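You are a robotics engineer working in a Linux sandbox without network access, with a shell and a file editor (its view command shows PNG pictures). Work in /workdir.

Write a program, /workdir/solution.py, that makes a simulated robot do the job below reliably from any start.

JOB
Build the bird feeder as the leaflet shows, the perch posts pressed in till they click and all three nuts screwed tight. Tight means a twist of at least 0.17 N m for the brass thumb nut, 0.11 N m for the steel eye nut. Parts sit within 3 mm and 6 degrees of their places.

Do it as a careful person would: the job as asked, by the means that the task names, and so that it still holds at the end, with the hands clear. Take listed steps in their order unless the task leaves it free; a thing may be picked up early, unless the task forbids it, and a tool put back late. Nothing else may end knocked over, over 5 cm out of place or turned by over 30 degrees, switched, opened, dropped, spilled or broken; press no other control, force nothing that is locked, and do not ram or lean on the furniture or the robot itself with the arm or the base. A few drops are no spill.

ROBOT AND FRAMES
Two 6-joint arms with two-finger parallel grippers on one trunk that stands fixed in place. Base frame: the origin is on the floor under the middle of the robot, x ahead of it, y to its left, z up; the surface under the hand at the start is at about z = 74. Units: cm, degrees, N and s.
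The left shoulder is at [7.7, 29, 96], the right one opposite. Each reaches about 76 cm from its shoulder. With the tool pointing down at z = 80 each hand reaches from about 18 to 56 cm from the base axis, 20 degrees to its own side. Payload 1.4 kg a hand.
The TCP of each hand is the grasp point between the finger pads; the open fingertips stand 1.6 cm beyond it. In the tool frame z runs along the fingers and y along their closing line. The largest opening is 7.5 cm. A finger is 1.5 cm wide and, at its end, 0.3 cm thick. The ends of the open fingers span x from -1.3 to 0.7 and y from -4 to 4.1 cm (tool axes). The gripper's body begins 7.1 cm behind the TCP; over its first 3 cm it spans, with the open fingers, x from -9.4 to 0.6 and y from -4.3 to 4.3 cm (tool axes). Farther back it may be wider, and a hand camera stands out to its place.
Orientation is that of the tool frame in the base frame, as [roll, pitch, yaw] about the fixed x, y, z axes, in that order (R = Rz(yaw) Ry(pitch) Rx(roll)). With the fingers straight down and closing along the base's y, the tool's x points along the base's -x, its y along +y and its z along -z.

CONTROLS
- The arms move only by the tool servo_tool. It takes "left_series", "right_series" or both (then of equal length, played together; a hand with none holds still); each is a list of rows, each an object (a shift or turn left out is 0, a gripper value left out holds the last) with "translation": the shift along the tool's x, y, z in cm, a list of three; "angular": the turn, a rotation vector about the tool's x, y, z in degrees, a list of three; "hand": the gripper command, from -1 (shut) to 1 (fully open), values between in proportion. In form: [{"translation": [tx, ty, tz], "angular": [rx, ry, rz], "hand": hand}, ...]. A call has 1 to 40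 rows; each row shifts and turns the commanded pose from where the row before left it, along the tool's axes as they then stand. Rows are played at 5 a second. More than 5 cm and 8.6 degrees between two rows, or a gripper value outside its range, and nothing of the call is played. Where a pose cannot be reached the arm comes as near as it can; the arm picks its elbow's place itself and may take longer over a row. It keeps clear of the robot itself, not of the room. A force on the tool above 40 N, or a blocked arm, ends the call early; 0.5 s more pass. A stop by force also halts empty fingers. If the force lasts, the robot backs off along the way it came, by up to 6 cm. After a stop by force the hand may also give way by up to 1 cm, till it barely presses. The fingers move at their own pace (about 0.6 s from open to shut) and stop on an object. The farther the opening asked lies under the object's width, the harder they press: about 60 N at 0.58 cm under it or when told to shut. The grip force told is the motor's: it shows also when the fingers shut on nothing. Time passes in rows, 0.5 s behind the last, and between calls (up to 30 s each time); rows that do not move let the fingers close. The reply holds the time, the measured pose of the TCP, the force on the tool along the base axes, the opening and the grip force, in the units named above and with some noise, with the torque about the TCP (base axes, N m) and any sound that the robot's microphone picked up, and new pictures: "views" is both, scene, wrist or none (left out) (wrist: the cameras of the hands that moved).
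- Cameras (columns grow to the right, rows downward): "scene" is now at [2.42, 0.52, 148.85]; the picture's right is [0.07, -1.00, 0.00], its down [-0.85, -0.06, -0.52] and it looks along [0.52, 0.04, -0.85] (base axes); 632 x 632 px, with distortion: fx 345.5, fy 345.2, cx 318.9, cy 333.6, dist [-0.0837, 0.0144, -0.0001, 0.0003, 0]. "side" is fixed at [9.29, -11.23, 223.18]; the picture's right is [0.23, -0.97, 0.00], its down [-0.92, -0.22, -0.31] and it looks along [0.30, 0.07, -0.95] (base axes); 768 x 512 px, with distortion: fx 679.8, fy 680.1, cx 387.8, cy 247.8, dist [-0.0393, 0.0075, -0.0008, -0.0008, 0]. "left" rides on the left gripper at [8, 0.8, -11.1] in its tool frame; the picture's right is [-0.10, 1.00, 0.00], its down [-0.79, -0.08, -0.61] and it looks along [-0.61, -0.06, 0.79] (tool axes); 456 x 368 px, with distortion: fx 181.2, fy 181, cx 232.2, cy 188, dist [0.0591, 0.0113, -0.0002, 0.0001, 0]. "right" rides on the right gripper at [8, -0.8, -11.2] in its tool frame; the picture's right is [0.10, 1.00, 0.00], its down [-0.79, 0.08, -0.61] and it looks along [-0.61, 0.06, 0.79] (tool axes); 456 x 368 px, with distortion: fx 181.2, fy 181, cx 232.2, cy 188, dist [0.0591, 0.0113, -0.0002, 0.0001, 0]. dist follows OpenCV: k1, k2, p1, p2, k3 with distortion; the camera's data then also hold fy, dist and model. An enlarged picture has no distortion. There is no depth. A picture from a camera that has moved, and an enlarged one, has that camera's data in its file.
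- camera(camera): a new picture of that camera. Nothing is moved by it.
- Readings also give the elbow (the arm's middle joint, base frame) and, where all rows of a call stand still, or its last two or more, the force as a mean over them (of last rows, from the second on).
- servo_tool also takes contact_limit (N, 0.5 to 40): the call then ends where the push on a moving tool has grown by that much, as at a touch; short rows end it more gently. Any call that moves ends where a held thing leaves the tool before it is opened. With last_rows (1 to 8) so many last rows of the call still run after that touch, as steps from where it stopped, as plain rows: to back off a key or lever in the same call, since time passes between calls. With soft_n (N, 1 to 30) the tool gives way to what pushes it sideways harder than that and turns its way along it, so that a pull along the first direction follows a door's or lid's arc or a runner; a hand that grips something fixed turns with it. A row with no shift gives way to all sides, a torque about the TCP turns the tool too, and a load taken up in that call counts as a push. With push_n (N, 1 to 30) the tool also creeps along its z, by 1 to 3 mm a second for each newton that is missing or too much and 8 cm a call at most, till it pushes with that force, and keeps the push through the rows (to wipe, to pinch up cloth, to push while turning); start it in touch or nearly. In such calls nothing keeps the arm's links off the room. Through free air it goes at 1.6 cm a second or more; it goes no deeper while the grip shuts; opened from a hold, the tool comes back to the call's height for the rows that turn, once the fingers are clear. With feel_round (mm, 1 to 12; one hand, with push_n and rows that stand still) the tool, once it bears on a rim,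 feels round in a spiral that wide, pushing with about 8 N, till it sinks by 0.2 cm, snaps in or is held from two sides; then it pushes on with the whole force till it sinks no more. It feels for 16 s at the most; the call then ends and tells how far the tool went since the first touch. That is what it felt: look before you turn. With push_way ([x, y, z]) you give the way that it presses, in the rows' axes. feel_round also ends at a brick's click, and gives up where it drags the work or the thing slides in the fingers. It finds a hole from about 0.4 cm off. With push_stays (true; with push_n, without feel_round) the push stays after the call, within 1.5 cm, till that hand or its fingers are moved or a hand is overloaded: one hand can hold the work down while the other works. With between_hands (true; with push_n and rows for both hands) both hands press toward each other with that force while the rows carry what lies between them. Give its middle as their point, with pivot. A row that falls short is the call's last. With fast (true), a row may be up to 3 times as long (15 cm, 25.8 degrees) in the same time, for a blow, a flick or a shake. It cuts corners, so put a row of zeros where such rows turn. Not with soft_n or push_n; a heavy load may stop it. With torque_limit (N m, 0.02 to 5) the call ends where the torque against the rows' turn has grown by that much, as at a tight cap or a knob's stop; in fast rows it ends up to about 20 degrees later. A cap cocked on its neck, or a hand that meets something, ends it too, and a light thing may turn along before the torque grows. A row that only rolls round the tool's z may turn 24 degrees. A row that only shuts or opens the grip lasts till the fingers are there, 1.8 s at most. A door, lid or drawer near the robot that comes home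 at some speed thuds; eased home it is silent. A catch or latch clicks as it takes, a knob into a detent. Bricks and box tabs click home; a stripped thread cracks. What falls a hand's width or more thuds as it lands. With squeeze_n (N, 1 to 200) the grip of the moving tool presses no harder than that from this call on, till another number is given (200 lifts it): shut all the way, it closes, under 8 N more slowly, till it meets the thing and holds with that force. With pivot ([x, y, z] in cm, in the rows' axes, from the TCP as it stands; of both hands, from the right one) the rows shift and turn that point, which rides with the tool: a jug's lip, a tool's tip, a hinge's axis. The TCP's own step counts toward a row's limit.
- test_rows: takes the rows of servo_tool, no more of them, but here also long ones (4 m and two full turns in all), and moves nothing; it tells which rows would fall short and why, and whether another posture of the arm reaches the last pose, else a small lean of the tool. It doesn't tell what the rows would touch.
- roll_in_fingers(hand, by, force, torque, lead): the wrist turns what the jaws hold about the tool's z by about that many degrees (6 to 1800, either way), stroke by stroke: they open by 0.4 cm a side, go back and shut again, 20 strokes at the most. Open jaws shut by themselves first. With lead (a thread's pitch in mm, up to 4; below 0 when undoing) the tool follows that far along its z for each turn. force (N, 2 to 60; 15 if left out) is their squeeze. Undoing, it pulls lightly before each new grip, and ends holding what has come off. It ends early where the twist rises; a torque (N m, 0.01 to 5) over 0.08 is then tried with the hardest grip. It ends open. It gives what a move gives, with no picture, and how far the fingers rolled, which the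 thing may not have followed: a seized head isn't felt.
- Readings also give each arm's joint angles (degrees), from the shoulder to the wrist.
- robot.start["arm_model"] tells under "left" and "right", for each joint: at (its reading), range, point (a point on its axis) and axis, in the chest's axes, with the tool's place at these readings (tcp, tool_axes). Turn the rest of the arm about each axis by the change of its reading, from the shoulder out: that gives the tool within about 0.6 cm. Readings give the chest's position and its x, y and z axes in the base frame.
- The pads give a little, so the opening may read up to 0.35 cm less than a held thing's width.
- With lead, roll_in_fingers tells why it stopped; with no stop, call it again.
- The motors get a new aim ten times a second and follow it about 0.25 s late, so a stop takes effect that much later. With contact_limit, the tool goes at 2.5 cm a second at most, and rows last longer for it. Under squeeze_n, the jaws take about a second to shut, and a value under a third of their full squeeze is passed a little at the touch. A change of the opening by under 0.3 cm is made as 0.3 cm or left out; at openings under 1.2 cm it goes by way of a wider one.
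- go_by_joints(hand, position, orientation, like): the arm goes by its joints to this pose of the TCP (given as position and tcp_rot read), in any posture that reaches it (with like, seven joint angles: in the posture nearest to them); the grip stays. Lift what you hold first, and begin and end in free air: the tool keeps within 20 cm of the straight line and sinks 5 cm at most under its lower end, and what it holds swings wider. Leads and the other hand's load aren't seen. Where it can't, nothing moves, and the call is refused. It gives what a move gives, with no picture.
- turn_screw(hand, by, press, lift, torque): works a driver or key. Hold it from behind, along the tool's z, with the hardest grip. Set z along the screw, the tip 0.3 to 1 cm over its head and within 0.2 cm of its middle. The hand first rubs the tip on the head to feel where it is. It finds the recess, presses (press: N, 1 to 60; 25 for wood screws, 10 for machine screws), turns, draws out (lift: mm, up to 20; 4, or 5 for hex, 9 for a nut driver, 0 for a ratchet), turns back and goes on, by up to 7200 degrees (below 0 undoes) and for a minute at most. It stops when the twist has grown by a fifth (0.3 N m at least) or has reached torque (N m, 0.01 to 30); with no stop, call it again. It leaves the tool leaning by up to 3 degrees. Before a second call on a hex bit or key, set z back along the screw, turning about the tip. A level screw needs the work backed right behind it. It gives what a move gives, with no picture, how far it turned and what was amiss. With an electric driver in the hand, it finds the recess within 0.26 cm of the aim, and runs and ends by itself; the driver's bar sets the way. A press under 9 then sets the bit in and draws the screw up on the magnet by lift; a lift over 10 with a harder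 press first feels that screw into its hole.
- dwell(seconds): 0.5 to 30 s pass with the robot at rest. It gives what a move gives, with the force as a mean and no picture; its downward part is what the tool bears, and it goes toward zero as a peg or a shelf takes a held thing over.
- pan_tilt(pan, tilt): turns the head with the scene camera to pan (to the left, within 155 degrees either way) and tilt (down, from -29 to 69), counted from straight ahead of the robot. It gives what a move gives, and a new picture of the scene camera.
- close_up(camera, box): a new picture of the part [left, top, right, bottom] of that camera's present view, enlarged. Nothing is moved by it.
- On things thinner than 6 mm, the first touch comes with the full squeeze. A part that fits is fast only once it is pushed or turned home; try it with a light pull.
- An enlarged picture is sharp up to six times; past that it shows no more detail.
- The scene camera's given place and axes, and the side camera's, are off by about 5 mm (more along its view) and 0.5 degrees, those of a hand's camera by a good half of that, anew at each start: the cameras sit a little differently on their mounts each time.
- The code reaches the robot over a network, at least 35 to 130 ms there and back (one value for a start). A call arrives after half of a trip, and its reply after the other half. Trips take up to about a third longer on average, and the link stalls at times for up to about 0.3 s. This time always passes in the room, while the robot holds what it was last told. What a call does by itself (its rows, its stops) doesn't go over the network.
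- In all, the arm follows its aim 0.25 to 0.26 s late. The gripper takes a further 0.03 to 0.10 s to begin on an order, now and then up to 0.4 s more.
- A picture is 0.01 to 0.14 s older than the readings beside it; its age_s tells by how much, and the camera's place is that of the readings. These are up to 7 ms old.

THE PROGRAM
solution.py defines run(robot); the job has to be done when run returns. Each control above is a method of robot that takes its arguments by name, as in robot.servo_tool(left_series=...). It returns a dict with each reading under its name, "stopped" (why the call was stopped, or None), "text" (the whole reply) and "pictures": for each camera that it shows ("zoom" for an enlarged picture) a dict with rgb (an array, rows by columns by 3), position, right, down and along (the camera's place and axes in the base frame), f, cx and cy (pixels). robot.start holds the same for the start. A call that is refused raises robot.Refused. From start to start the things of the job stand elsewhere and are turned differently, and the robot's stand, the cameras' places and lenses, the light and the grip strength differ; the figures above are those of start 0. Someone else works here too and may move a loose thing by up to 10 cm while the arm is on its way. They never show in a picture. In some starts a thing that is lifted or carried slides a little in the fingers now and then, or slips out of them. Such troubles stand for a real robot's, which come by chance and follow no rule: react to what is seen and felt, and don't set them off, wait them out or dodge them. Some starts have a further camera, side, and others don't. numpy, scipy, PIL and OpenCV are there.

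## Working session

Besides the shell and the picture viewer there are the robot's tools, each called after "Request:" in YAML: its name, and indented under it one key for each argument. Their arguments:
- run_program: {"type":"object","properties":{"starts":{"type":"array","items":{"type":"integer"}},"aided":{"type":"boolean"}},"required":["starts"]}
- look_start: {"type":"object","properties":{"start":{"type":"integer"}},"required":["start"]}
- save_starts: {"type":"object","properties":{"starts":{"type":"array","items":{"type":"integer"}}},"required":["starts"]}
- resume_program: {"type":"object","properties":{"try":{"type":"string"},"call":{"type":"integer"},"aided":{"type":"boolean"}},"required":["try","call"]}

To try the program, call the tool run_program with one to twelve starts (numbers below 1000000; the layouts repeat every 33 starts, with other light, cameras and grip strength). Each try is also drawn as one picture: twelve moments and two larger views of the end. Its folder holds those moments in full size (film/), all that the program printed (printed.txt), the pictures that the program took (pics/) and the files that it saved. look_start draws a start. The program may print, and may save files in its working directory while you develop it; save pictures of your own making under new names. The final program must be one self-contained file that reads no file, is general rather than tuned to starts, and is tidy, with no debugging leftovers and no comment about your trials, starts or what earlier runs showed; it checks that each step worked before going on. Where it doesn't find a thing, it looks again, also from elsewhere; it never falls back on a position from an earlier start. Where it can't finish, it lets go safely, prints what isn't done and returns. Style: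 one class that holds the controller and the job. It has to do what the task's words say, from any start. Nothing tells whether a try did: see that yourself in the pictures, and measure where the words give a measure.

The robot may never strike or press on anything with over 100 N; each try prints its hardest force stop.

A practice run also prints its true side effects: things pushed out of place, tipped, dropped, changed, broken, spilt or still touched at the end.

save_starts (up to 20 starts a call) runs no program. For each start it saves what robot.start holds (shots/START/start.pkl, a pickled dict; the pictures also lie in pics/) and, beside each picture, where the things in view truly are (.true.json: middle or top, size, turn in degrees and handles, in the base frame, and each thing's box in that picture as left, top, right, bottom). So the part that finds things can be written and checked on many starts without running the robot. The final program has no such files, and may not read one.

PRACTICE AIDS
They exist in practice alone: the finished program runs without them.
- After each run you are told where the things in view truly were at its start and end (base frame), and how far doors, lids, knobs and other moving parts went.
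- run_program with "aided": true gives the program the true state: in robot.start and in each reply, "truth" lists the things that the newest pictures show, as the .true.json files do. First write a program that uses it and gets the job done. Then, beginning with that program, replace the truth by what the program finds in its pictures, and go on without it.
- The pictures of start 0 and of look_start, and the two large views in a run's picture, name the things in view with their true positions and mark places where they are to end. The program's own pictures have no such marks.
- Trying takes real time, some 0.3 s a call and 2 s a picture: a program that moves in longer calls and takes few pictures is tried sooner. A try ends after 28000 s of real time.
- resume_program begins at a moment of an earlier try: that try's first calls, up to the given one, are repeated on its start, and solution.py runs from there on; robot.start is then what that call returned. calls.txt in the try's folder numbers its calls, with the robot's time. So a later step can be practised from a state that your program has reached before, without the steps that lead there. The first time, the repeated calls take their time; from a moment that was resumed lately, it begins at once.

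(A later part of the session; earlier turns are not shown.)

```bash
cd /workdir && ls -la . src tools tmp dev runs | head -200 && wc -l src/*.py
```

```text
.:
total 48
drwxr-xr-x 10 agent agent 4096 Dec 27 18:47 .
drwxr-xr-x 22 root  root  4096 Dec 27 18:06 ..
drwxr-xr-x  3 agent agent 4096 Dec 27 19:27 dev
drwxr-xr-x  2 agent agent 4096 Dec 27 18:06 pics
drwxr-xr-x 30 agent agent 4096 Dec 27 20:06 runs
drwxr-xr-x 22 agent agent 4096 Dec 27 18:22 shots
-rw-r--r--  1 agent agent 1994 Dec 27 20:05 solution.py
drwxr-xr-x  2 agent agent 4096 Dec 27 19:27 src
drwxr-xr-x  3 agent agent 4096 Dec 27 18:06 start0
drwxr-xr-x  2 agent agent 4096 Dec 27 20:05 tmp
drwxr-xr-x  2 agent agent 4096 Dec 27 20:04 tools

dev:
total 144
drwxr-xr-x  3 agent agent  4096 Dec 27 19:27 .
drwxr-xr-x 10 agent agent  4096 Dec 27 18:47 ..
drwxr-xr-x  2 agent agent  4096 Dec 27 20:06 __pycache__
-rw-r--r--  1 agent agent  1785 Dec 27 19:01 aid.py
-rw-r--r--  1 agent agent  2408 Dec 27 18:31 bot.py
-rw-r--r--  1 agent agent 93165 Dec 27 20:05 core.py
-rw-r--r--  1 agent agent  1735 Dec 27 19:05 dims.py
-rw-r--r--  1 agent agent  2923 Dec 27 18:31 kin.py
-rw-r--r--  1 agent agent  1079 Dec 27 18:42 models0.py
-rw-r--r--  1 agent agent  3471 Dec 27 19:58 rig.py
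-rw-r--r--  1 agent agent   819 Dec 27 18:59 show.py
-rw-r--r--  1 agent agent  8486 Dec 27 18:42 vis.py

runs:
total 120
drwxr-xr-x 30 agent agent 4096 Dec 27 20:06 .
drwxr-xr-x 10 agent agent 4096 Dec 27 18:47 ..
drwxr-xr-x  4 agent agent 4096 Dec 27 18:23 002_start0
drwxr-xr-x  4 agent agent 4096 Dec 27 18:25 003_start0
drwxr-xr-x  4 agent agent 4096 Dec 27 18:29 004_start0
drwxr-xr-x  4 agent agent 4096 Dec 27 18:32 005_start0
drwxr-xr-x  4 agent agent 4096 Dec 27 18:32 005_start1
drwxr-xr-x  4 agent agent 4096 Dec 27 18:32 005_start2
drwxr-xr-x  4 agent agent 4096 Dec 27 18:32 005_start3
drwxr-xr-x  4 agent agent 4096 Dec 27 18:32 005_start4
drwxr-xr-x  4 agent agent 4096 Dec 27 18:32 005_start5
drwxr-xr-x  4 agent agent 4096 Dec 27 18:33 005_start6
drwxr-xr-x  4 agent agent 4096 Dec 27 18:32 005_start7
drwxr-xr-x  4 agent agent 4096 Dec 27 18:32 005_start8
drwxr-xr-x  4 agent agent 4096 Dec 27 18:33 005_start9
drwxr-xr-x  4 agent agent 4096 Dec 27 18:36 006_start0
drwxr-xr-x  4 agent agent 4096 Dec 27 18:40 007_start1
drwxr-xr-x  4 agent agent 4096 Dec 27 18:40 007_start10
drwxr-xr-x  4 agent agent 4096 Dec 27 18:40 007_start3
drwxr-xr-x  4 agent agent 4096 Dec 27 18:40 007_start4
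drwxr-xr-x  4 agent agent 4096 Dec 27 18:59 008_start1
drwxr-xr-x  4 agent agent 4096 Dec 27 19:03 009_start1
drwxr-xr-x  4 agent agent 4096 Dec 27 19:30 010_start8
drwxr-xr-x  4 agent agent 4096 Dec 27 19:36 011_start8
drwxr-xr-x  4 agent agent 4096 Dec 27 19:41 012_start1
drwxr-xr-x  4 agent agent 4096 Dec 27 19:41 012_start8
drwxr-xr-x  4 agent agent 4096 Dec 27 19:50 013_start8
drwxr-xr-x  4 agent agent 4096 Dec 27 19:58 014_start8
drwxr-xr-x  4 agent agent 4096 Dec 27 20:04 015_start8
drwxr-xr-x  4 agent agent 4096 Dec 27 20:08 016_start8

src:
total 124
drwxr-xr-x  2 agent agent  4096 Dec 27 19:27 .
drwxr-xr-x 10 agent agent  4096 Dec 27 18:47 ..
-rw-r--r--  1 agent agent  6563 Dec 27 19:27 00_head.py
-rw-r--r--  1 agent agent 12804 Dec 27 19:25 10_shapes.py
-rw-r--r--  1 agent agent  5502 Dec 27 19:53 15_gripper.py
-rw-r--r--  1 agent agent  7905 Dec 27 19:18 20_fit.py
-rw-r--r--  1 agent agent  5877 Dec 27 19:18 25_find.py
-rw-r--r--  1 agent agent  4786 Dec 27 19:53 27_grips.py
-rw-r--r--  1 agent agent 14562 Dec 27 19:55 30_class.py
-rw-r--r--  1 agent agent  7361 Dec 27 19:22 35_search.py
-rw-r--r--  1 agent agent  2950 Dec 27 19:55 37_watch.py
-rw-r--r--  1 agent agent  4384 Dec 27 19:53 40_plan.py
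-rw-r--r--  1 agent agent  9411 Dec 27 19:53 45_choose.py
-rw-r--r--  1 agent agent 11060 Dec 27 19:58 50_move.py

tmp:
total 201452
drwxr-xr-x  2 agent agent     4096 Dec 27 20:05 .
drwxr-xr-x 10 agent agent     4096 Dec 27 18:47 ..
-rw-r--r--  1 agent agent   352126 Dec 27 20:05 a.jpg
-rw-r--r--  1 agent agent  2266698 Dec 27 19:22 a.png
-rw-r--r--  1 agent agent   508172 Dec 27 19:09 b.png
-rw-r--r--  1 agent agent  1930297 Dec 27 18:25 c.png
-rw-r--r--  1 agent agent 95080987 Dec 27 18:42 cal.pkl
-rw-r--r--  1 agent agent     1383 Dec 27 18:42 cal.py
-rw-r--r--  1 agent agent 95079548 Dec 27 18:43 cal2.pkl
-rw-r--r--  1 agent agent      602 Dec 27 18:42 cal2.py
-rw-r--r--  1 agent agent     2029 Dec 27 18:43 cal3.py
-rw-r--r--  1 agent agent     5280 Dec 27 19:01 data1.py
-rw-r--r--  1 agent agent     1008 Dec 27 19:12 det1.py
-rw-r--r--  1 agent agent     2094 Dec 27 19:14 det2.py
-rw-r--r--  1 agent agent      865 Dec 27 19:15 det3.py
-rw-r--r--  1 agent agent     3929 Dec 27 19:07 fitd.py
-rw-r--r--  1 agent agent      229 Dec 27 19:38 ld.py
-rw-r--r--  1 agent agent     1525 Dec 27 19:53 p1.txt
-rw-r--r--  1 agent agent     1708 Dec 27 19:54 p2.txt
-rw-r--r--  1 agent agent     1909 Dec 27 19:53 plan1.py
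-rw-r--r--  1 agent agent  3337340 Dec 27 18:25 sides0.png
-rw-r--r--  1 agent agent  3346894 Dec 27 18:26 sides1.png
-rw-r--r--  1 agent agent   855888 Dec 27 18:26 sides2.png
-rw-r--r--  1 agent agent   359429 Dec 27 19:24 state0.pkl
-rw-r--r--  1 agent agent   282553 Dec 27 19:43 state1.pkl
-rw-r--r--  1 agent agent   339276 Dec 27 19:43 state2.pkl
-rw-r--r--  1 agent agent   300883 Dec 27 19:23 state3.pkl
-rw-r--r--  1 agent agent   359428 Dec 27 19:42 state4.pkl
-rw-r--r--  1 agent agent   359428 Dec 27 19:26 state5.pkl
-rw-r--r--  1 agent agent   359428 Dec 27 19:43 state6.pkl
-rw-r--r--  1 agent agent   300884 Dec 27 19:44 state7.pkl
-rw-r--r--  1 agent agent   359428 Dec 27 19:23 state8.pkl
-rw-r--r--  1 agent agent   359428 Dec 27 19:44 state9.pkl
-rw-r--r--  1 agent agent      554 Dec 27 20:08 t.py
-rw-r--r--  1 agent agent    51122 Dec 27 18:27 truth20.json

tools:
total 36
drwxr-xr-x  2 agent agent 4096 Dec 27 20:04 .
drwxr-xr-x 10 agent agent 4096 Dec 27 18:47 ..
-rw-r--r--  1 agent agent  172 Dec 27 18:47 build.py
-rwxr-xr-x  1 agent agent  229 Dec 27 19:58 last.sh
-rw-r--r--  1 agent agent  618 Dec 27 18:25 m2.py
-rwxr-xr-x  1 agent agent  680 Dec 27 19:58 mk.py
-rw-r--r--  1 agent agent  347 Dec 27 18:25 mont.py
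-rwxr-xr-x  1 agent agent  807 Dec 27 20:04 pics.py
-rw-r--r--  1 agent agent  680 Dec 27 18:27 stat.py
  182 src/00_head.py
  256 src/10_shapes.py
  104 src/15_gripper.py
  162 src/20_fit.py
  103 src/25_find.py
   75 src/27_grips.py
  294 src/30_class.py
  128 src/35_search.py
   57 src/37_watch.py
   76 src/40_plan.py
  151 src/45_choose.py
  224 src/50_move.py
 1812 total
```

```bash
cd /workdir && cat src/00_head.py src/10_shapes.py src/15_gripper.py
```

```text
"""Builds the bird feeder of the leaflet with two arms.

Every part has an edge model that is fitted to enlarged pictures.  One Kalman filter joins these
fits: it holds the poses of the parts and cameras and the errors of both arms' readings.  A planner
picks hand, grip and path for each part, and each step is checked by sight and touch.
Lengths are in cm, forces in N; angles are in degrees, but radians inside six-vectors.
"""
import itertools

import cv2
import numpy as np
from scipy.spatial import ConvexHull
from scipy.spatial.transform import Rotation

TABLE = 74.0
SIDE = {'left': 1, 'right': -1}
OTHER = {'left': 'right', 'right': 'left'}
JOINT_LOW = np.array([-148.0, -88, 2, -88, 2, -118])
JOINT_HIGH = np.array([173.0, 118, 175, 88, 178, 118])
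UP = np.array([0.0, 0, 1])
DEG = np.pi / 180


# ---------------------------------------------------------------- poses

def unit(v):
    v = np.asarray(v, float)
    return v / (np.linalg.norm(v, axis=-1, keepdims=True) + 1e-12)


def shift(x=0.0, y=0.0, z=0.0):
    T = np.eye(4)
    T[:3, 3] = x, y, z
    return T


def turn(axis, degrees):
    """Pose, or array of poses, turned about the axis 0, 1 or 2."""
    a = np.asarray(degrees, float) * DEG
    T = np.zeros(a.shape + (4, 4))
    i, j = (axis + 1) % 3, (axis + 2) % 3
    T[..., axis, axis] = T[..., 3, 3] = 1
    T[..., i, i] = T[..., j, j] = np.cos(a)
    T[..., j, i] = np.sin(a)
    T[..., i, j] = -np.sin(a)
    return T


def frame(R, p):
    T = np.eye(4)
    T[:3, :3], T[:3, 3] = R, p
    return T


def inv(T):
    return np.linalg.inv(T)


def apply(T, P):
    return np.asarray(P, float) @ T[:3, :3].T + T[:3, 3]


def step(d):
    """The pose that a six-vector (shift, rotation vector) stands for."""
    return frame(cv2.Rodrigues(np.array(d[3:], float))[0], d[:3])


def delta(A, B):
    """The six-vector from pose A to pose B, in A's axes."""
    D = inv(A) @ B
    return np.r_[D[:3, 3], Rotation.from_matrix(D[:3, :3]).as_rotvec()]


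def apart(A, B):
    """Distance and angle between two poses."""
    d = delta(A, B)
    return np.linalg.norm(d[:3]), np.linalg.norm(d[3:]) / DEG


def adjoint(T):
    R = T[:3, :3]
    return np.block([[R, np.cross(T[:3, 3], R.T).T], [np.zeros((3, 3)), R]])


def spread(place, angle):
    """Covariance of a six-vector from its standard deviations (one or three each)."""
    return np.diag(np.r_[np.ones(3) * place, np.ones(3) * angle * DEG] ** 2)


def level_spread(T, middle, place, yaw, height=0.04, lean=0.3):
    """Covariance, in its own axes, of a thing at T that may slide and turn on a level surface."""
    A = adjoint(frame(T[:3, :3].T, middle))
    return A @ spread((place, place, height), (lean, lean, yaw)) @ A.T


def heading(v):
    return np.arctan2(v[1], v[0]) / DEG


def tilt(T):
    return np.arccos(np.clip(T[2, 2], -1, 1)) / DEG


def straight(A, B, length=4.0, angle=7.0):
    """Poses on the straight way from A (left out) to B."""
    far, turned = apart(A, B)
    n = max(1, int(np.ceil(max(far / length, turned / angle))))
    d = delta(A, B)
    return [A @ step(d * k / n) for k in range(1, n + 1)]


def nearest_on(line, T):
    """The pose on a line of poses that is nearest to T."""
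    dense = [line[0]] + [P for A, B in zip(line, line[1:]) for P in straight(A, B, 0.02, 0.3)]
    return min(dense, key=lambda P: np.linalg.norm(P[:3, 3] - T[:3, 3]) + np.linalg.norm(P[:3, :3] - T[:3, :3]))


def rows(start, way):
    """The servo's rows that lead through some poses."""
    steps = [delta(A, B) for A, B in zip([start] + list(way), way)]
    return [dict(translation=d[:3].tolist(), angular=(d[3:] / DEG).tolist()) for d in steps]


# ---------------------------------------------------------------- the arm

def links(hand, q):
    """Frames of an arm's six links and of its tool, for one set of joint angles or many."""
    q, s = np.asarray(q, float), SIDE[hand]
    F = [shift(6, 30 * s, 96) @ turn(2, -s * q[..., 0])]
    F.append(F[-1] @ shift(2, 0, 0) @ turn(1, q[..., 1]))
    F.append(F[-1] @ shift(0, 0, 26.4) @ turn(1, q[..., 2]))
    F.append(F[-1] @ shift(-6, 0, 24.5) @ turn(1, q[..., 3]))
    F.append(F[-1] @ shift(0, 0, 7.4) @ turn(0, s * (90 - q[..., 4])))
    F.append(F[-1] @ turn(2, -s * q[..., 5]))
    F.append(F[-1] @ shift(4.39, 0, 16.63))
    return F


def joint_angles(hand, T):
    """Joint angles for one tool pose or many; nan beyond the arm's length."""
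    s = SIDE[hand]
    wrist = (T @ [-4.39, 0, -16.63, 1])[..., :3] - [6, 30 * s, 96]
    swing = np.arctan2(wrist[..., 1], wrist[..., 0])
    local = turn(2, -swing / DEG) @ T
    pitch = (np.arctan2(local[..., 0, 2], local[..., 2, 2]) + 1) % (2 * np.pi) - 1
    side = np.arcsin(np.clip(-local[..., 1, 2], -1, 1))
    out = np.hypot(wrist[..., 0], wrist[..., 1]) - 2 - 7.4 * np.sin(pitch)
    high = wrist[..., 2] - 7.4 * np.cos(pitch)
    upper, fore = 26.4, np.hypot(24.5, 6)
    cosine = (out ** 2 + high ** 2 - upper ** 2 - fore ** 2) / (2 * upper * fore)
    bend = np.arccos(np.where(np.abs(cosine) <= 1, cosine, np.nan))
    shoulder = np.arctan2(out, high) - np.arctan2(fore * np.sin(bend), upper + fore * np.cos(bend))
    elbow = bend + np.arctan2(6, 24.5)
    rest = turn(0, -side / DEG) @ turn(1, -pitch / DEG) @ local
    roll = np.arctan2(rest[..., 1, 0], rest[..., 0, 0])
    return np.stack([-s * swing, shoulder, elbow, pitch - shoulder - elbow,
                     np.pi / 2 - s * side, -s * roll], -1) / DEG


def joint_room(q):
    """Degrees left to the nearest joint stop or to the stretched elbow; negative beyond them."""
    low = np.maximum(JOINT_LOW, [-148, -88, 22, -88, 15, -118])
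    high = np.minimum(JOINT_HIGH, [173, 118, 165, 88, 165, 118])
    return np.nan_to_num(np.minimum(q - low, high - q).min(-1), nan=-99)


def joint_twists(hand, F):
    """What one degree of each joint does, as columns of six-vectors in the base frame."""
    s = SIDE[hand]
    axes = [-s * F[0][:3, 2], F[1][:3, 1], F[2][:3, 1], F[3][:3, 1], -s * F[4][:3, 0], -s * F[5][:3, 2]]
    return np.array([np.r_[np.cross(f[:3, 3], a), a] for f, a in zip(F, axes)]).T * DEG


def joint_loads(hand, F):
    """Torque of the arm's own weight on each joint, N m."""
    twists, load = joint_twists(hand, F) / DEG, np.zeros(6)
    for link, middle, mass in ((1, (0, 0, 13), 1.3), (2, (-4, 0, 12), 0.9), (3, (0, 0, 5), 0.45),
                               (4, (0, 0, 2), 0.4), (5, (0, 0, 6), 0.7)):
        weight = -0.0981 * mass * UP
        load[:link + 1] += (np.r_[weight, np.cross(apply(F[link], middle), weight)] @ twists)[:link + 1]
    return load


# ---------------------------------------------------------------- shapes
# A shape has edges, which pictures are fitted to, and convex solids, which hide and block things.
# An edge sample is: point, tangent, the normals of its two faces, and a radius if it is instead
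# the axis of a round body, whose outline then lies that far to one side.

def circle(radius, centre=(0, 0), corners=24):
    a = np.arange(corners) * 2 * np.pi / corners
    return np.c_[np.cos(a), np.sin(a)] * radius + centre


def rectangle(a, b, radius=0.0, centre=(0, 0)):
    corners = []
    for k, (sx, sy) in enumerate(((1, 1), (-1, 1), (-1, -1), (1, -1))):
        for t in (90 * k + np.linspace(0, 90, 4 if radius else 1)) * DEG:
            corners.append([sx * (a - radius) + radius * np.cos(t), sy * (b - radius) + radius * np.sin(t)])
    return np.array(corners) + centre


def extrude(outline, low, high):
    return np.array([[*p, z] for p in outline for z in (low, high)], float)


def box(x, y, z):
    return np.array(list(itertools.product(x, y, z)), float)


def hull(points, count=14):
    """The main planes round some points, as rows (outward normal, offset)."""
    H = ConvexHull(points)
    a, b, c = points[H.simplices.T]
    planes = []
    for e in H.equations[np.argsort(-np.linalg.norm(np.cross(b - a, c - a), axis=1))]:
        if not any(e[:3] @ p[:3] > 0.97 for p in planes):
            planes.append(np.r_[e[:3], -(points @ e[:3]).max()])
    return np.array((planes + [planes[0]] * count)[:count])


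def moved_solids(T, solids, grow=0.0):
    normals = solids[..., :3] @ T[:3, :3].T
    return np.concatenate([normals, (solids[..., 3] - normals @ T[:3, 3] - grow)[..., None]], -1)


def line(a, b, face1, face2, gap, radius=0.0):
    a, b = np.asarray(a, float), np.asarray(b, float)
    n = max(1, int(round(np.linalg.norm(b - a) / gap)))
    return [np.r_[a + (b - a) * t, unit(b - a), unit(face1), unit(face2), radius] for t in (np.arange(n) + 0.5) / n]


def rim(outline, z, gap, up=1, hole=False):
    """The edge round a top face (a bottom face with up = -1) or round a hole in it."""
    return [e for a, b in zip(outline, np.roll(outline, -1, 0))
            for e in line([*a, z], [*b, z], up * UP, np.array([b[1] - a[1], a[0] - b[0], 0]) * (-1 if hole else 1), gap)]


def prism(outline, low, high, gap, bottom=True):
    outline = np.asarray(outline, float)
    sides = np.roll(outline, -1, 0) - outline
    faces = unit(np.c_[sides[:, 1], -sides[:, 0], np.zeros(len(sides))])
    edges = rim(outline, high, gap) + (rim(outline, low, gap, -1) if bottom else [])
    for k, p in enumerate(outline):
        if faces[k] @ faces[k - 1] < 0.85:
            edges += line([*p, low], [*p, high], faces[k - 1], faces[k], gap)
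    return edges


def tube(a, b, radius, gap):
    return line(a, b, np.zeros(3), np.zeros(3), gap, radius) + line(a, b, np.zeros(3), np.zeros(3), gap, -radius)


def moved_edges(T, edges):
    E = np.array(edges)
    return list(np.c_[apply(T, E[:, :3]), (E[:, 3:12].reshape(-1, 3) @ T[:3, :3].T).reshape(-1, 9), E[:, 12]])


def make_shape(edges, solids, colour=None, shrink=0.06):
    """Solids are given by their corners; they hide their own edges only from `shrink` inside on."""
    solids = [np.asarray(s, float) for s in solids]
    edges = np.array(edges)
    corners = np.vstack(solids)
    return dict(edges=edges, solids=np.array([hull(s) for s in solids]), pieces=solids, corners=corners, colour=colour,
                shrink=shrink, middle=(corners.min(0) + corners.max(0)) / 2, size=np.ptp(corners, axis=0),
                bounds=np.array([box(*zip(s.min(0), s.max(0))) for s in solids]))


ALONG_X = frame([[0, 0, 1], [1, 0, 0], [0, 1, 0]], np.zeros(3))   # turns a y-z profile into a bar along x


def floor_shape(top=1.7, rod=7.4, rod_top=16.9):
    z = top - 0.07
    edges = prism(rectangle(15, 9.5, 1.2), 0, top, 0.5) + rim(rectangle(5.81, 2.08), z, 0.5, hole=True)
    solids = [extrude(rectangle(15, 9.5, 1.2), 0, top)]
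    for s in (1, -1):
        for hole in (rectangle(5.81, 2.12, 0, (0, 4.9 * s)), rectangle(0.98, 4.57, 0, (rod * s, 0)),
                     circle(2.18, (11.8 * s, 0)), circle(0.52, (10 * s, 8.2), 12), circle(0.52, (10 * s, -8.2), 12)):
            edges += rim(hole, z, 0.5, hole=True)
        edges += tube((rod * s, 0, rod_top - 1.8), (rod * s, 0, rod_top - 0.2), 0.3, 0.2)
        solids.append(extrude(circle(0.34, (rod * s, 0), 8), top, rod_top))
    return make_shape(edges, solids, 'wood', 0.15)


def pan_shape(a=5.7, b=1.98, high=1.8, corner=0.42):
    walls = [box((-a, a), (s * b, s * (b - 0.1)), (0, high)) for s in (1, -1)]
    walls += [box((s * a, s * (a - 0.1)), (-b, b), (0, high)) for s in (1, -1)]
    return make_shape(prism(rectangle(a, b, corner), 0, high, 0.3),
                      walls + [box((-a, a), (-b, b), (0, 0.12))], 'steel', 0.03)


def wedge_shape(a=5.7, b=1.97, side=1.74, high=3.6):
    profile = [(-b, 0), (b, 0), (b, side), (0, high), (-b, side)]
    return make_shape(moved_edges(ALONG_X, prism(profile, -a, a, 0.3)),
                      [apply(ALONG_X, extrude(profile, -a, a))], 'pale')


def lathe(profile, gap, corners):
    """Edges of a round body from its profile (radius, z), which runs upward with the body on its left."""
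    profile, edges = np.array(profile, float), []
    sides = unit(np.diff(profile, axis=0))
    faces = sides[:, ::-1] * [1, -1]
    for (r, low), (R, high) in zip(profile[:-1], profile[1:]):
        if r == R:
            edges += tube((0, 0, low), (0, 0, high), r, gap)
    for (r, z), before, after in zip(profile[1:-1], faces[:-1], faces[1:]):
        if before[0] * after[1] - before[1] * after[0] > 0.6:
            edges += [np.r_[r * c, z, -c[1], c[0], 0, before[0] * c, before[1], after[0] * c, after[1], 0]
                      for c in circle(1, corners=corners)]
    return edges


def drums(*pieces):
    return [extrude(circle(r, corners=12), low, high) for r, low, high in pieces]


def post_shape(foot=0.495, body=0.797, pin=0.395, low=0.76, high=2.77, top=4.05, bevel=0.06):
    profile = [(0, 0), (foot - bevel, 0), (foot, bevel), (foot, low), (body, low), (body, high), (pin, high),
               (pin, top - bevel), (pin - bevel, top), (0, top)]
    return make_shape(lathe(profile, 0.12, 20), drums((foot, 0, low), (body, low, high), (pin, high, top)), 'green')


def cup_shape(foot=2.06, outer=2.41, inner=2.1, low=1.0, ledge=1.7, high=3.0):
    edges = lathe([(0, 0), (foot, 0), (foot, low), (outer, ledge), (outer, high), (0, high)], 0.15, 48)
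    return make_shape(edges + rim(circle(inner, corners=36), high, 1, hole=True),
                      drums((foot, 0, ledge), (outer, ledge, high)), 'blue', 0.1)


def thumb_shape(hub=0.9, outer=1.23, low=0.48, high=1.38, hole=0.33):
    edges = lathe([(0, 0), (hub, 0), (hub, low), (outer, low), (outer, high), (0, high)], 0.15, 36)
    return make_shape(edges + rim(circle(hole, corners=16), high, 1, hole=True),
                      drums((hub, 0, low), (outer, low, high)), 'brass')


def eye_shape(collar=1.0, high=1.11, centre=2.69, ring=1.28, wire=0.33, hole=0.33):
    points = np.insert(circle(ring, (0, centre)), 1, 0, 1)
    edges = lathe([(0, 0), (collar, 0), (collar, high), (0, high)], 0.15, 28) + rim(circle(hole, corners=10), 0, 1, -1, True)
    for a, b in zip(points, np.roll(points, -1, 0)):
        edges += tube(a, b, wire, 1)
    ball = wire * np.vstack([np.eye(3), -np.eye(3), unit(box((-1, 1), (-1, 1), (-1, 1)))])
    solids = [np.vstack([points[k] + ball, points[(k + 3) % 24] + ball]) for k in range(0, 24, 3)]
    return make_shape(edges, solids + drums((collar, 0, high)), 'steel', 0.1)


def strip_shape(a, b, high, corner, holes, radius, colour, stud=None, sunk=0.07):
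    """A flat bar with holes along it and perhaps a stud (radius, top) in its middle."""
    edges, solids = prism(rectangle(a, b, corner), 0, high, 0.3), [extrude(rectangle(a, b, corner), 0, high)]
    for x in holes:
        edges += rim(circle(radius, (x, 0), 16), high - sunk, 0.2, hole=True)
    if stud:
        edges += tube((0, 0, high), (0, 0, stud[1]), stud[0], 0.2)
        solids.append(extrude(circle(stud[0], corners=8), high, stud[1]))
    return make_shape(edges, solids, colour, 0.1)


def rail_shape(a=11.3, b=0.9, high=0.97, corner=0.4, hole=10.0, radius=0.45):
    return strip_shape(a, b, high, corner, (hole, -hole), radius, 'pale')


def bar_shape(a=9.0, b=0.99, high=0.79, corner=0.4, hole=7.4, radius=0.365, stud=0.29, top=1.6):
    return strip_shape(a, b, high, corner, (hole, -hole), radius, 'steel', (stud, top))


def holder_shape(a=8.0, b=1.7, high=1.38, corner=0.4, pitch=4.2, radius=0.585):
    return strip_shape(a, b, high, corner, pitch * np.array([-1.5, -0.5, 0.5, 1.5]), radius, 'drab')


def end_shape(a=0.895, b=4.47, eave=10.42, high=12.5, ridge=1.18, groove=3.39, wide=0.21, stop=3.0, bore=0.355):
    """Its two grooves face +x."""
    profile = [(-b, 0), (b, 0), (b, eave), (ridge, high), (-ridge, high), (-b, eave)]
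    edges = moved_edges(ALONG_X, prism(profile, -a, a, 0.4)) + rim(circle(bore, corners=12), high - 0.05, 0.2, hole=True)
    for y, s in itertools.product((groove, -groove), (1, -1)):
        edges += line((a, y + s * wide, stop), (a, y + s * wide, eave + 0.6), (1, 0, 0), (0, -s, 0), 0.4)
    return make_shape(edges, [apply(ALONG_X, extrude(profile, -a, a))], 'wood', 0.1)


def pane_shape(a=6.9, b=0.15, high=7.6):
    return make_shape(prism(rectangle(a, b), 0, high, 0.3), [box((-a, a), (-b, b), (0, high))], 'glass', 0.04)


def roof_shape(a=10.5, b=7.2, ridge=1.2, top=5.5, under=3.7, thick=0.79, hole=7.4, radius=0.36):
    beam = [(-ridge, under), (ridge, under), (ridge, top), (-ridge, top)]
    slope = np.array([(ridge, under), (b, 0), (b, thick), (ridge, under + thick)])
    edges, solids = prism(beam, -a, a, 0.4), [extrude(beam, -a, a)]
    for profile in (slope, slope[::-1] * [-1, 1]):
        edges += prism(profile, -a, a, 0.5)
        solids.append(extrude(profile, -a, a))
    edges = moved_edges(ALONG_X, edges)
    for x in (hole, -hole):
        edges += rim(circle(radius, (x, 0), 16), top - 0.05, 0.2, hole=True)
    return make_shape(edges, [apply(ALONG_X, s) for s in solids], 'green', 0.08)


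def rack_shape(a=12.46, b=5.41, high=1.98, corner=0.58):
    return make_shape(prism(rectangle(a, b, corner), 0, high, 0.4), [extrude(rectangle(a, b, corner), 0, high)], 'drab')



def leaflet_shape(a=21.1, slant=30.3, lean=32):
    """The leaflet on its stand; it faces -x and its lower edge lies on the y axis."""
    sheet = turn(1, lean) @ ALONG_X
    edges = rim(rectangle(a, slant / 2, 0, (0, slant / 2)), 0, 0.6, -1)
    corners = apply(sheet, box((-a, a), (0, slant), (0,)))
    return make_shape(moved_edges(sheet, edges), [np.vstack([corners, corners * [1, 1, 0]])], 'paper', 0.3)


SHAPES = dict(floor=floor_shape(), pan=pan_shape(), wedge=wedge_shape(), post=post_shape(), rail=rail_shape(),
              cup=cup_shape(), end=end_shape(), pane=pane_shape(), roof=roof_shape(), bar=bar_shape(),
              thumb=thumb_shape(), eye=eye_shape(), rack=rack_shape(), holder=holder_shape(), leaflet=leaflet_shape())
ROUND = ('post', 'cup', 'thumb')
NUTS = ('thumb', 'eye')
for _kind, _shape in SHAPES.items():
    _shape['headings'] = 1 if _kind in ROUND else dict(end=360, leaflet=70).get(_kind, 180)

# The ways in which a kind can rest, as turns about its x and y; the first is how it is laid out.
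RESTS = dict(pan=[(0, 0), (180, 0), (90, 0)], wedge=[(0, 0), (137, 0), (90, 0)], post=[(90, 0), (0, 0), (180, 0)],
             rail=[(0, 0), (90, 0)], cup=[(0, 0), (180, 0), (90, 0)], pane=[(0, 0), (90, 0)],
             end=[(0, 0), (0, 90), (0, -90), (90, 0)], roof=[(0, 0), (142, 0)], bar=[(0, 0), (131, 0), (90, 0)],
             thumb=[(0, 0), (180, 0), (90, 0)], eye=[(101, 0), (0, 0)])

# Mean and spread of each material's tones, counted from the table's.
COLOURS = dict(wood=((-0.15, 0.85, 0.0), (0.45, 0.25, 0.11)), pale=((0.05, 0.36, 0.05), (0.45, 0.16, 0.08)),
               brass=((0.1, 0.9, 0.28), (0.5, 0.35, 0.13)), drab=((-0.35, 0.2, 0.0), (0.5, 0.12, 0.06)),
               green=((-0.4, -0.1, 0.48), (0.45, 0.16, 0.2)), blue=((-0.5, -0.9, 0.0), (0.5, 0.35, 0.15)),
               glass=((0.0, -0.22, 0.07), (0.4, 0.14, 0.07)), steel=((0.15, -0.1, 0.0), (0.6, 0.13, 0.07)),
               paper=((0.2, -0.05, 0.0), (0.4, 0.15, 0.08)))


def kind(name):
    return name.split()[0]


def rests(name):
    """The poses of a thing that rests on z = 0 with its middle over the origin."""
    shape, poses = SHAPES[kind(name)], []
    for roll, pitch in RESTS.get(kind(name), [(0, 0)]):
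        T = turn(1, pitch) @ turn(0, roll) @ shift(*-shape['middle'])
        poses.append(shift(0, 0, -apply(T, shape['corners'])[:, 2].min()) @ T)
    return poses

# The finger's section, from its tip up: z, the x of its slanted edge, and its thickness.
FINGER = np.array([(1.6, -0.8, 0.29), (0.0, -2.0, 0.58), (-1.05, -2.9, 0.76), (-4.3, -5.8, 2.17), (-6.3, -7.0, 2.7)])
FINGER_FRONT = 0.6
FINGER_CORNERS = np.array([(x, y, z) for z, back, thick in FINGER for x in (FINGER_FRONT, back) for y in (0, thick)])
FINGER_SOLIDS = {s: np.array([hull(np.array([(x, s * y, z) for z, back, thick in FINGER[k:k + 3]
                                             for x in (FINGER_FRONT, back) for y in (0, thick)])) for k in (0, 2)])
                 for s in (1, -1)}


def fingers_shape(width=7.5):
    """The outline of the fingers as the hand's camera sees it."""
    edges = []
    for s in (1, -1):
        pad = np.array([(0.5, 0, 1.6), (-0.75, 0, 1.55), (-3.28, 0, -2)]) + [0, s * width / 2, 0]
        back = np.array([(0.6, 0.29, 1.5), (0.57, 0.76, -1.05), (0.53, 2.17, -4.3)]) * [1, s, 1] + [0, s * width / 2, 0]
        for k in (0, 1):
            edges += line(pad[k], pad[k + 1], (0, -s, 0), (-k, 0.3 * s, 1), 0.15)
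            edges += line(back[k], back[k + 1], (1, 0, 0), (-1, 0.3 * s, 0), 0.2)
        edges += line((0.6, s * (width / 2 + 0.06), 1.6), (0.6, s * (width / 2 + 0.22), 1.6), (1, 0, 0), UP, 0.04)
    return make_shape(edges, [box((-9.4, 0.6), (-4.3, 4.3), (-8.7, -7.1))])


def gripper_solids(width):
    """Fingers and their carriage in the tool frame, for what they hide."""
    reach = max(4.4, width / 2 + 2.7)
    return np.concatenate([moved_solids(shift(0, s * width / 2, 0), FINGER_SOLIDS[s]) for s in (1, -1)]
                          + [[hull(box((-9.4, 0.7), (-reach, reach), (-8.8, -6.1)))]])


def finger_balls():
    """Both shut fingers as balls (x, y, z, radius) in the tool frame."""
    balls = []
    for z in (1.45, 0.9, 0.3, -0.4, -1.2, -2.1, -3.1, -4.2, -5.3):
        back, thick = (np.interp(-z, -FINGER[:, 0], FINGER[:, k]) for k in (1, 2))
        r = thick / 2
        for x in np.linspace(FINGER_FRONT - r, back + r, 3 + (z < 0) + (z < -1)):
            balls += [(x, s * r, z, r) for s in (1, -1)]
    return np.array(balls)


FINGER_BALLS = finger_balls()
CARRIAGE_BALLS = np.array([(x, y, -7.4, 1.2) for x in np.linspace(-8.3, -0.5, 6) for y in np.linspace(-3.2, 3.2, 6)])
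MOTOR_BALLS = {hand: np.array([(-4.4, 0, z, 3.0) for z in (-10.5, -12.5, -14.5)] + [(-7.5, y, -10.0, 1.3) for y in (-0.7, 0.7)]
                              + [(x, s * 0.065 * (x + 4.4), -12.3, 0.55) for x in np.arange(-1, 8, 0.9)]
                              + [(8.65, s * 0.85, -11.9, 1.55)]) for hand, s in SIDE.items()}


def carried(T, balls, sideways=None):
    """Where some balls are at each of many poses, perhaps shifted along the poses' y."""
    P = balls[:, :3] @ T[:, :3, :3].transpose(0, 2, 1) + T[:, None, :3, 3]
    return P if sideways is None else P + sideways[..., None] * T[:, None, :3, 1]


ARM_BALLS = {2: np.array([(0, 0, 0, 5.0)] + [(-6, 0, z, 4.2) for z in (5, 10, 15, 20)]),
             3: np.array([(0, 0, 0, 4.6), (-3.5, 0, 3, 3.8), (-5.5, 0, 7.4, 3.8), (-2, 0, 7.4, 3.8), (0.5, 0, 7.4, 3.4)]),
             1: np.array([(0, 0, z, 4.6) for z in (15, 20)])}

ARM_SOLIDS = {1: np.array([hull(box((-5, 5), (-5.5, 5.5), (-5, 32)))]),
              2: np.array([hull(box((-10.5, 4), (-5, 5), (-5, 29)))]),
              3: np.array([hull(box((-9.5, 4.5), (-4.5, 4.5), (-4.5, 11.5)))]),
              6: np.array([hull(box((-8.8, -1), (-3.4, 3.4), (-15, -8))), hull(box((-1, 10.3), (-2.2, 2.2), (-13.6, -10.3)))])}
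PLATE = box((-20, 16.2), (-45, 45), (79.5, 86.2))    # the arms' mounting plate
PLATE_SOLID = np.array([hull(PLATE)])

ROBOT_BOXES = [PLATE + [0.6, 0, 0], box((-20, 6), (-9, 9), (86, 160))] + [box((0, 12), (24 * s, 36 * s), (86, 101)) for s in (1, -1)]
ROBOT_BOXES += [box((-50, 120), (68 * s, 90 * s), (0, 200)) for s in (1, -1)]    # the arms stay over the table
ARM_BOXES = [(1, box((-5, 5), (-5.5, 5.5), (-5, 32))), (2, box((-10.5, 4), (-5, 5), (-5, 29))),
             (3, box((-9.5, 4.5), (-4.5, 4.5), (-4.5, 11.5))), (6, box((-9.5, 10.3), (-6.5, 6.5), (-15, 1.6)))]
SWEEP = np.array([0.8, 0.8, 0.6, 0.4, 0.3, 0.2])   # cm that a degree of each joint moves the hand, at most


def gaps(P, radii, obstacles):
    """For each row of ball centres, the least gap (up to 3 cm) to the table and to some obstacles."""
    least = np.minimum((P[..., 2] - radii).min(1) - TABLE, 3)
    low, high = (P - radii[:, None]).min(1) - 3, (P + radii[:, None]).max(1) + 3
    for a, b, planes, name in obstacles:
        rows = np.flatnonzero((low < b).all(1) & (high > a).all(1))
        if len(rows):
            near = np.maximum(a - P[rows], P[rows] - b).max(2) - radii
            i, j = np.nonzero(near < least[rows, None])
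            depth = (P[rows[i], j] @ planes[:, :3].T + planes[:, 3]).max(1) - radii[j]
            np.minimum.at(least, rows[i], np.maximum(depth, near[i, j]))
    return least


def branch(node):
    while node:
        yield node[0]
        node = node[1]


def shortened(path, is_free, rng):
    """Cuts corners off a path wherever the cut is free."""
    for _ in range(14):
        if len(path) > 2:
            i, j = sorted(rng.choice(len(path) - 1, 2, replace=False))
            a, b = (path[k] + (path[k + 1] - path[k]) * rng.random() for k in (i, j))
            if is_free(a, b):
                path = path[:i + 1] + [a, b] + path[j + 1:]
    for i in range(len(path) - 2, 0, -1):
        if is_free(path[i - 1], path[i + 1]):
            del path[i]
    return path
```

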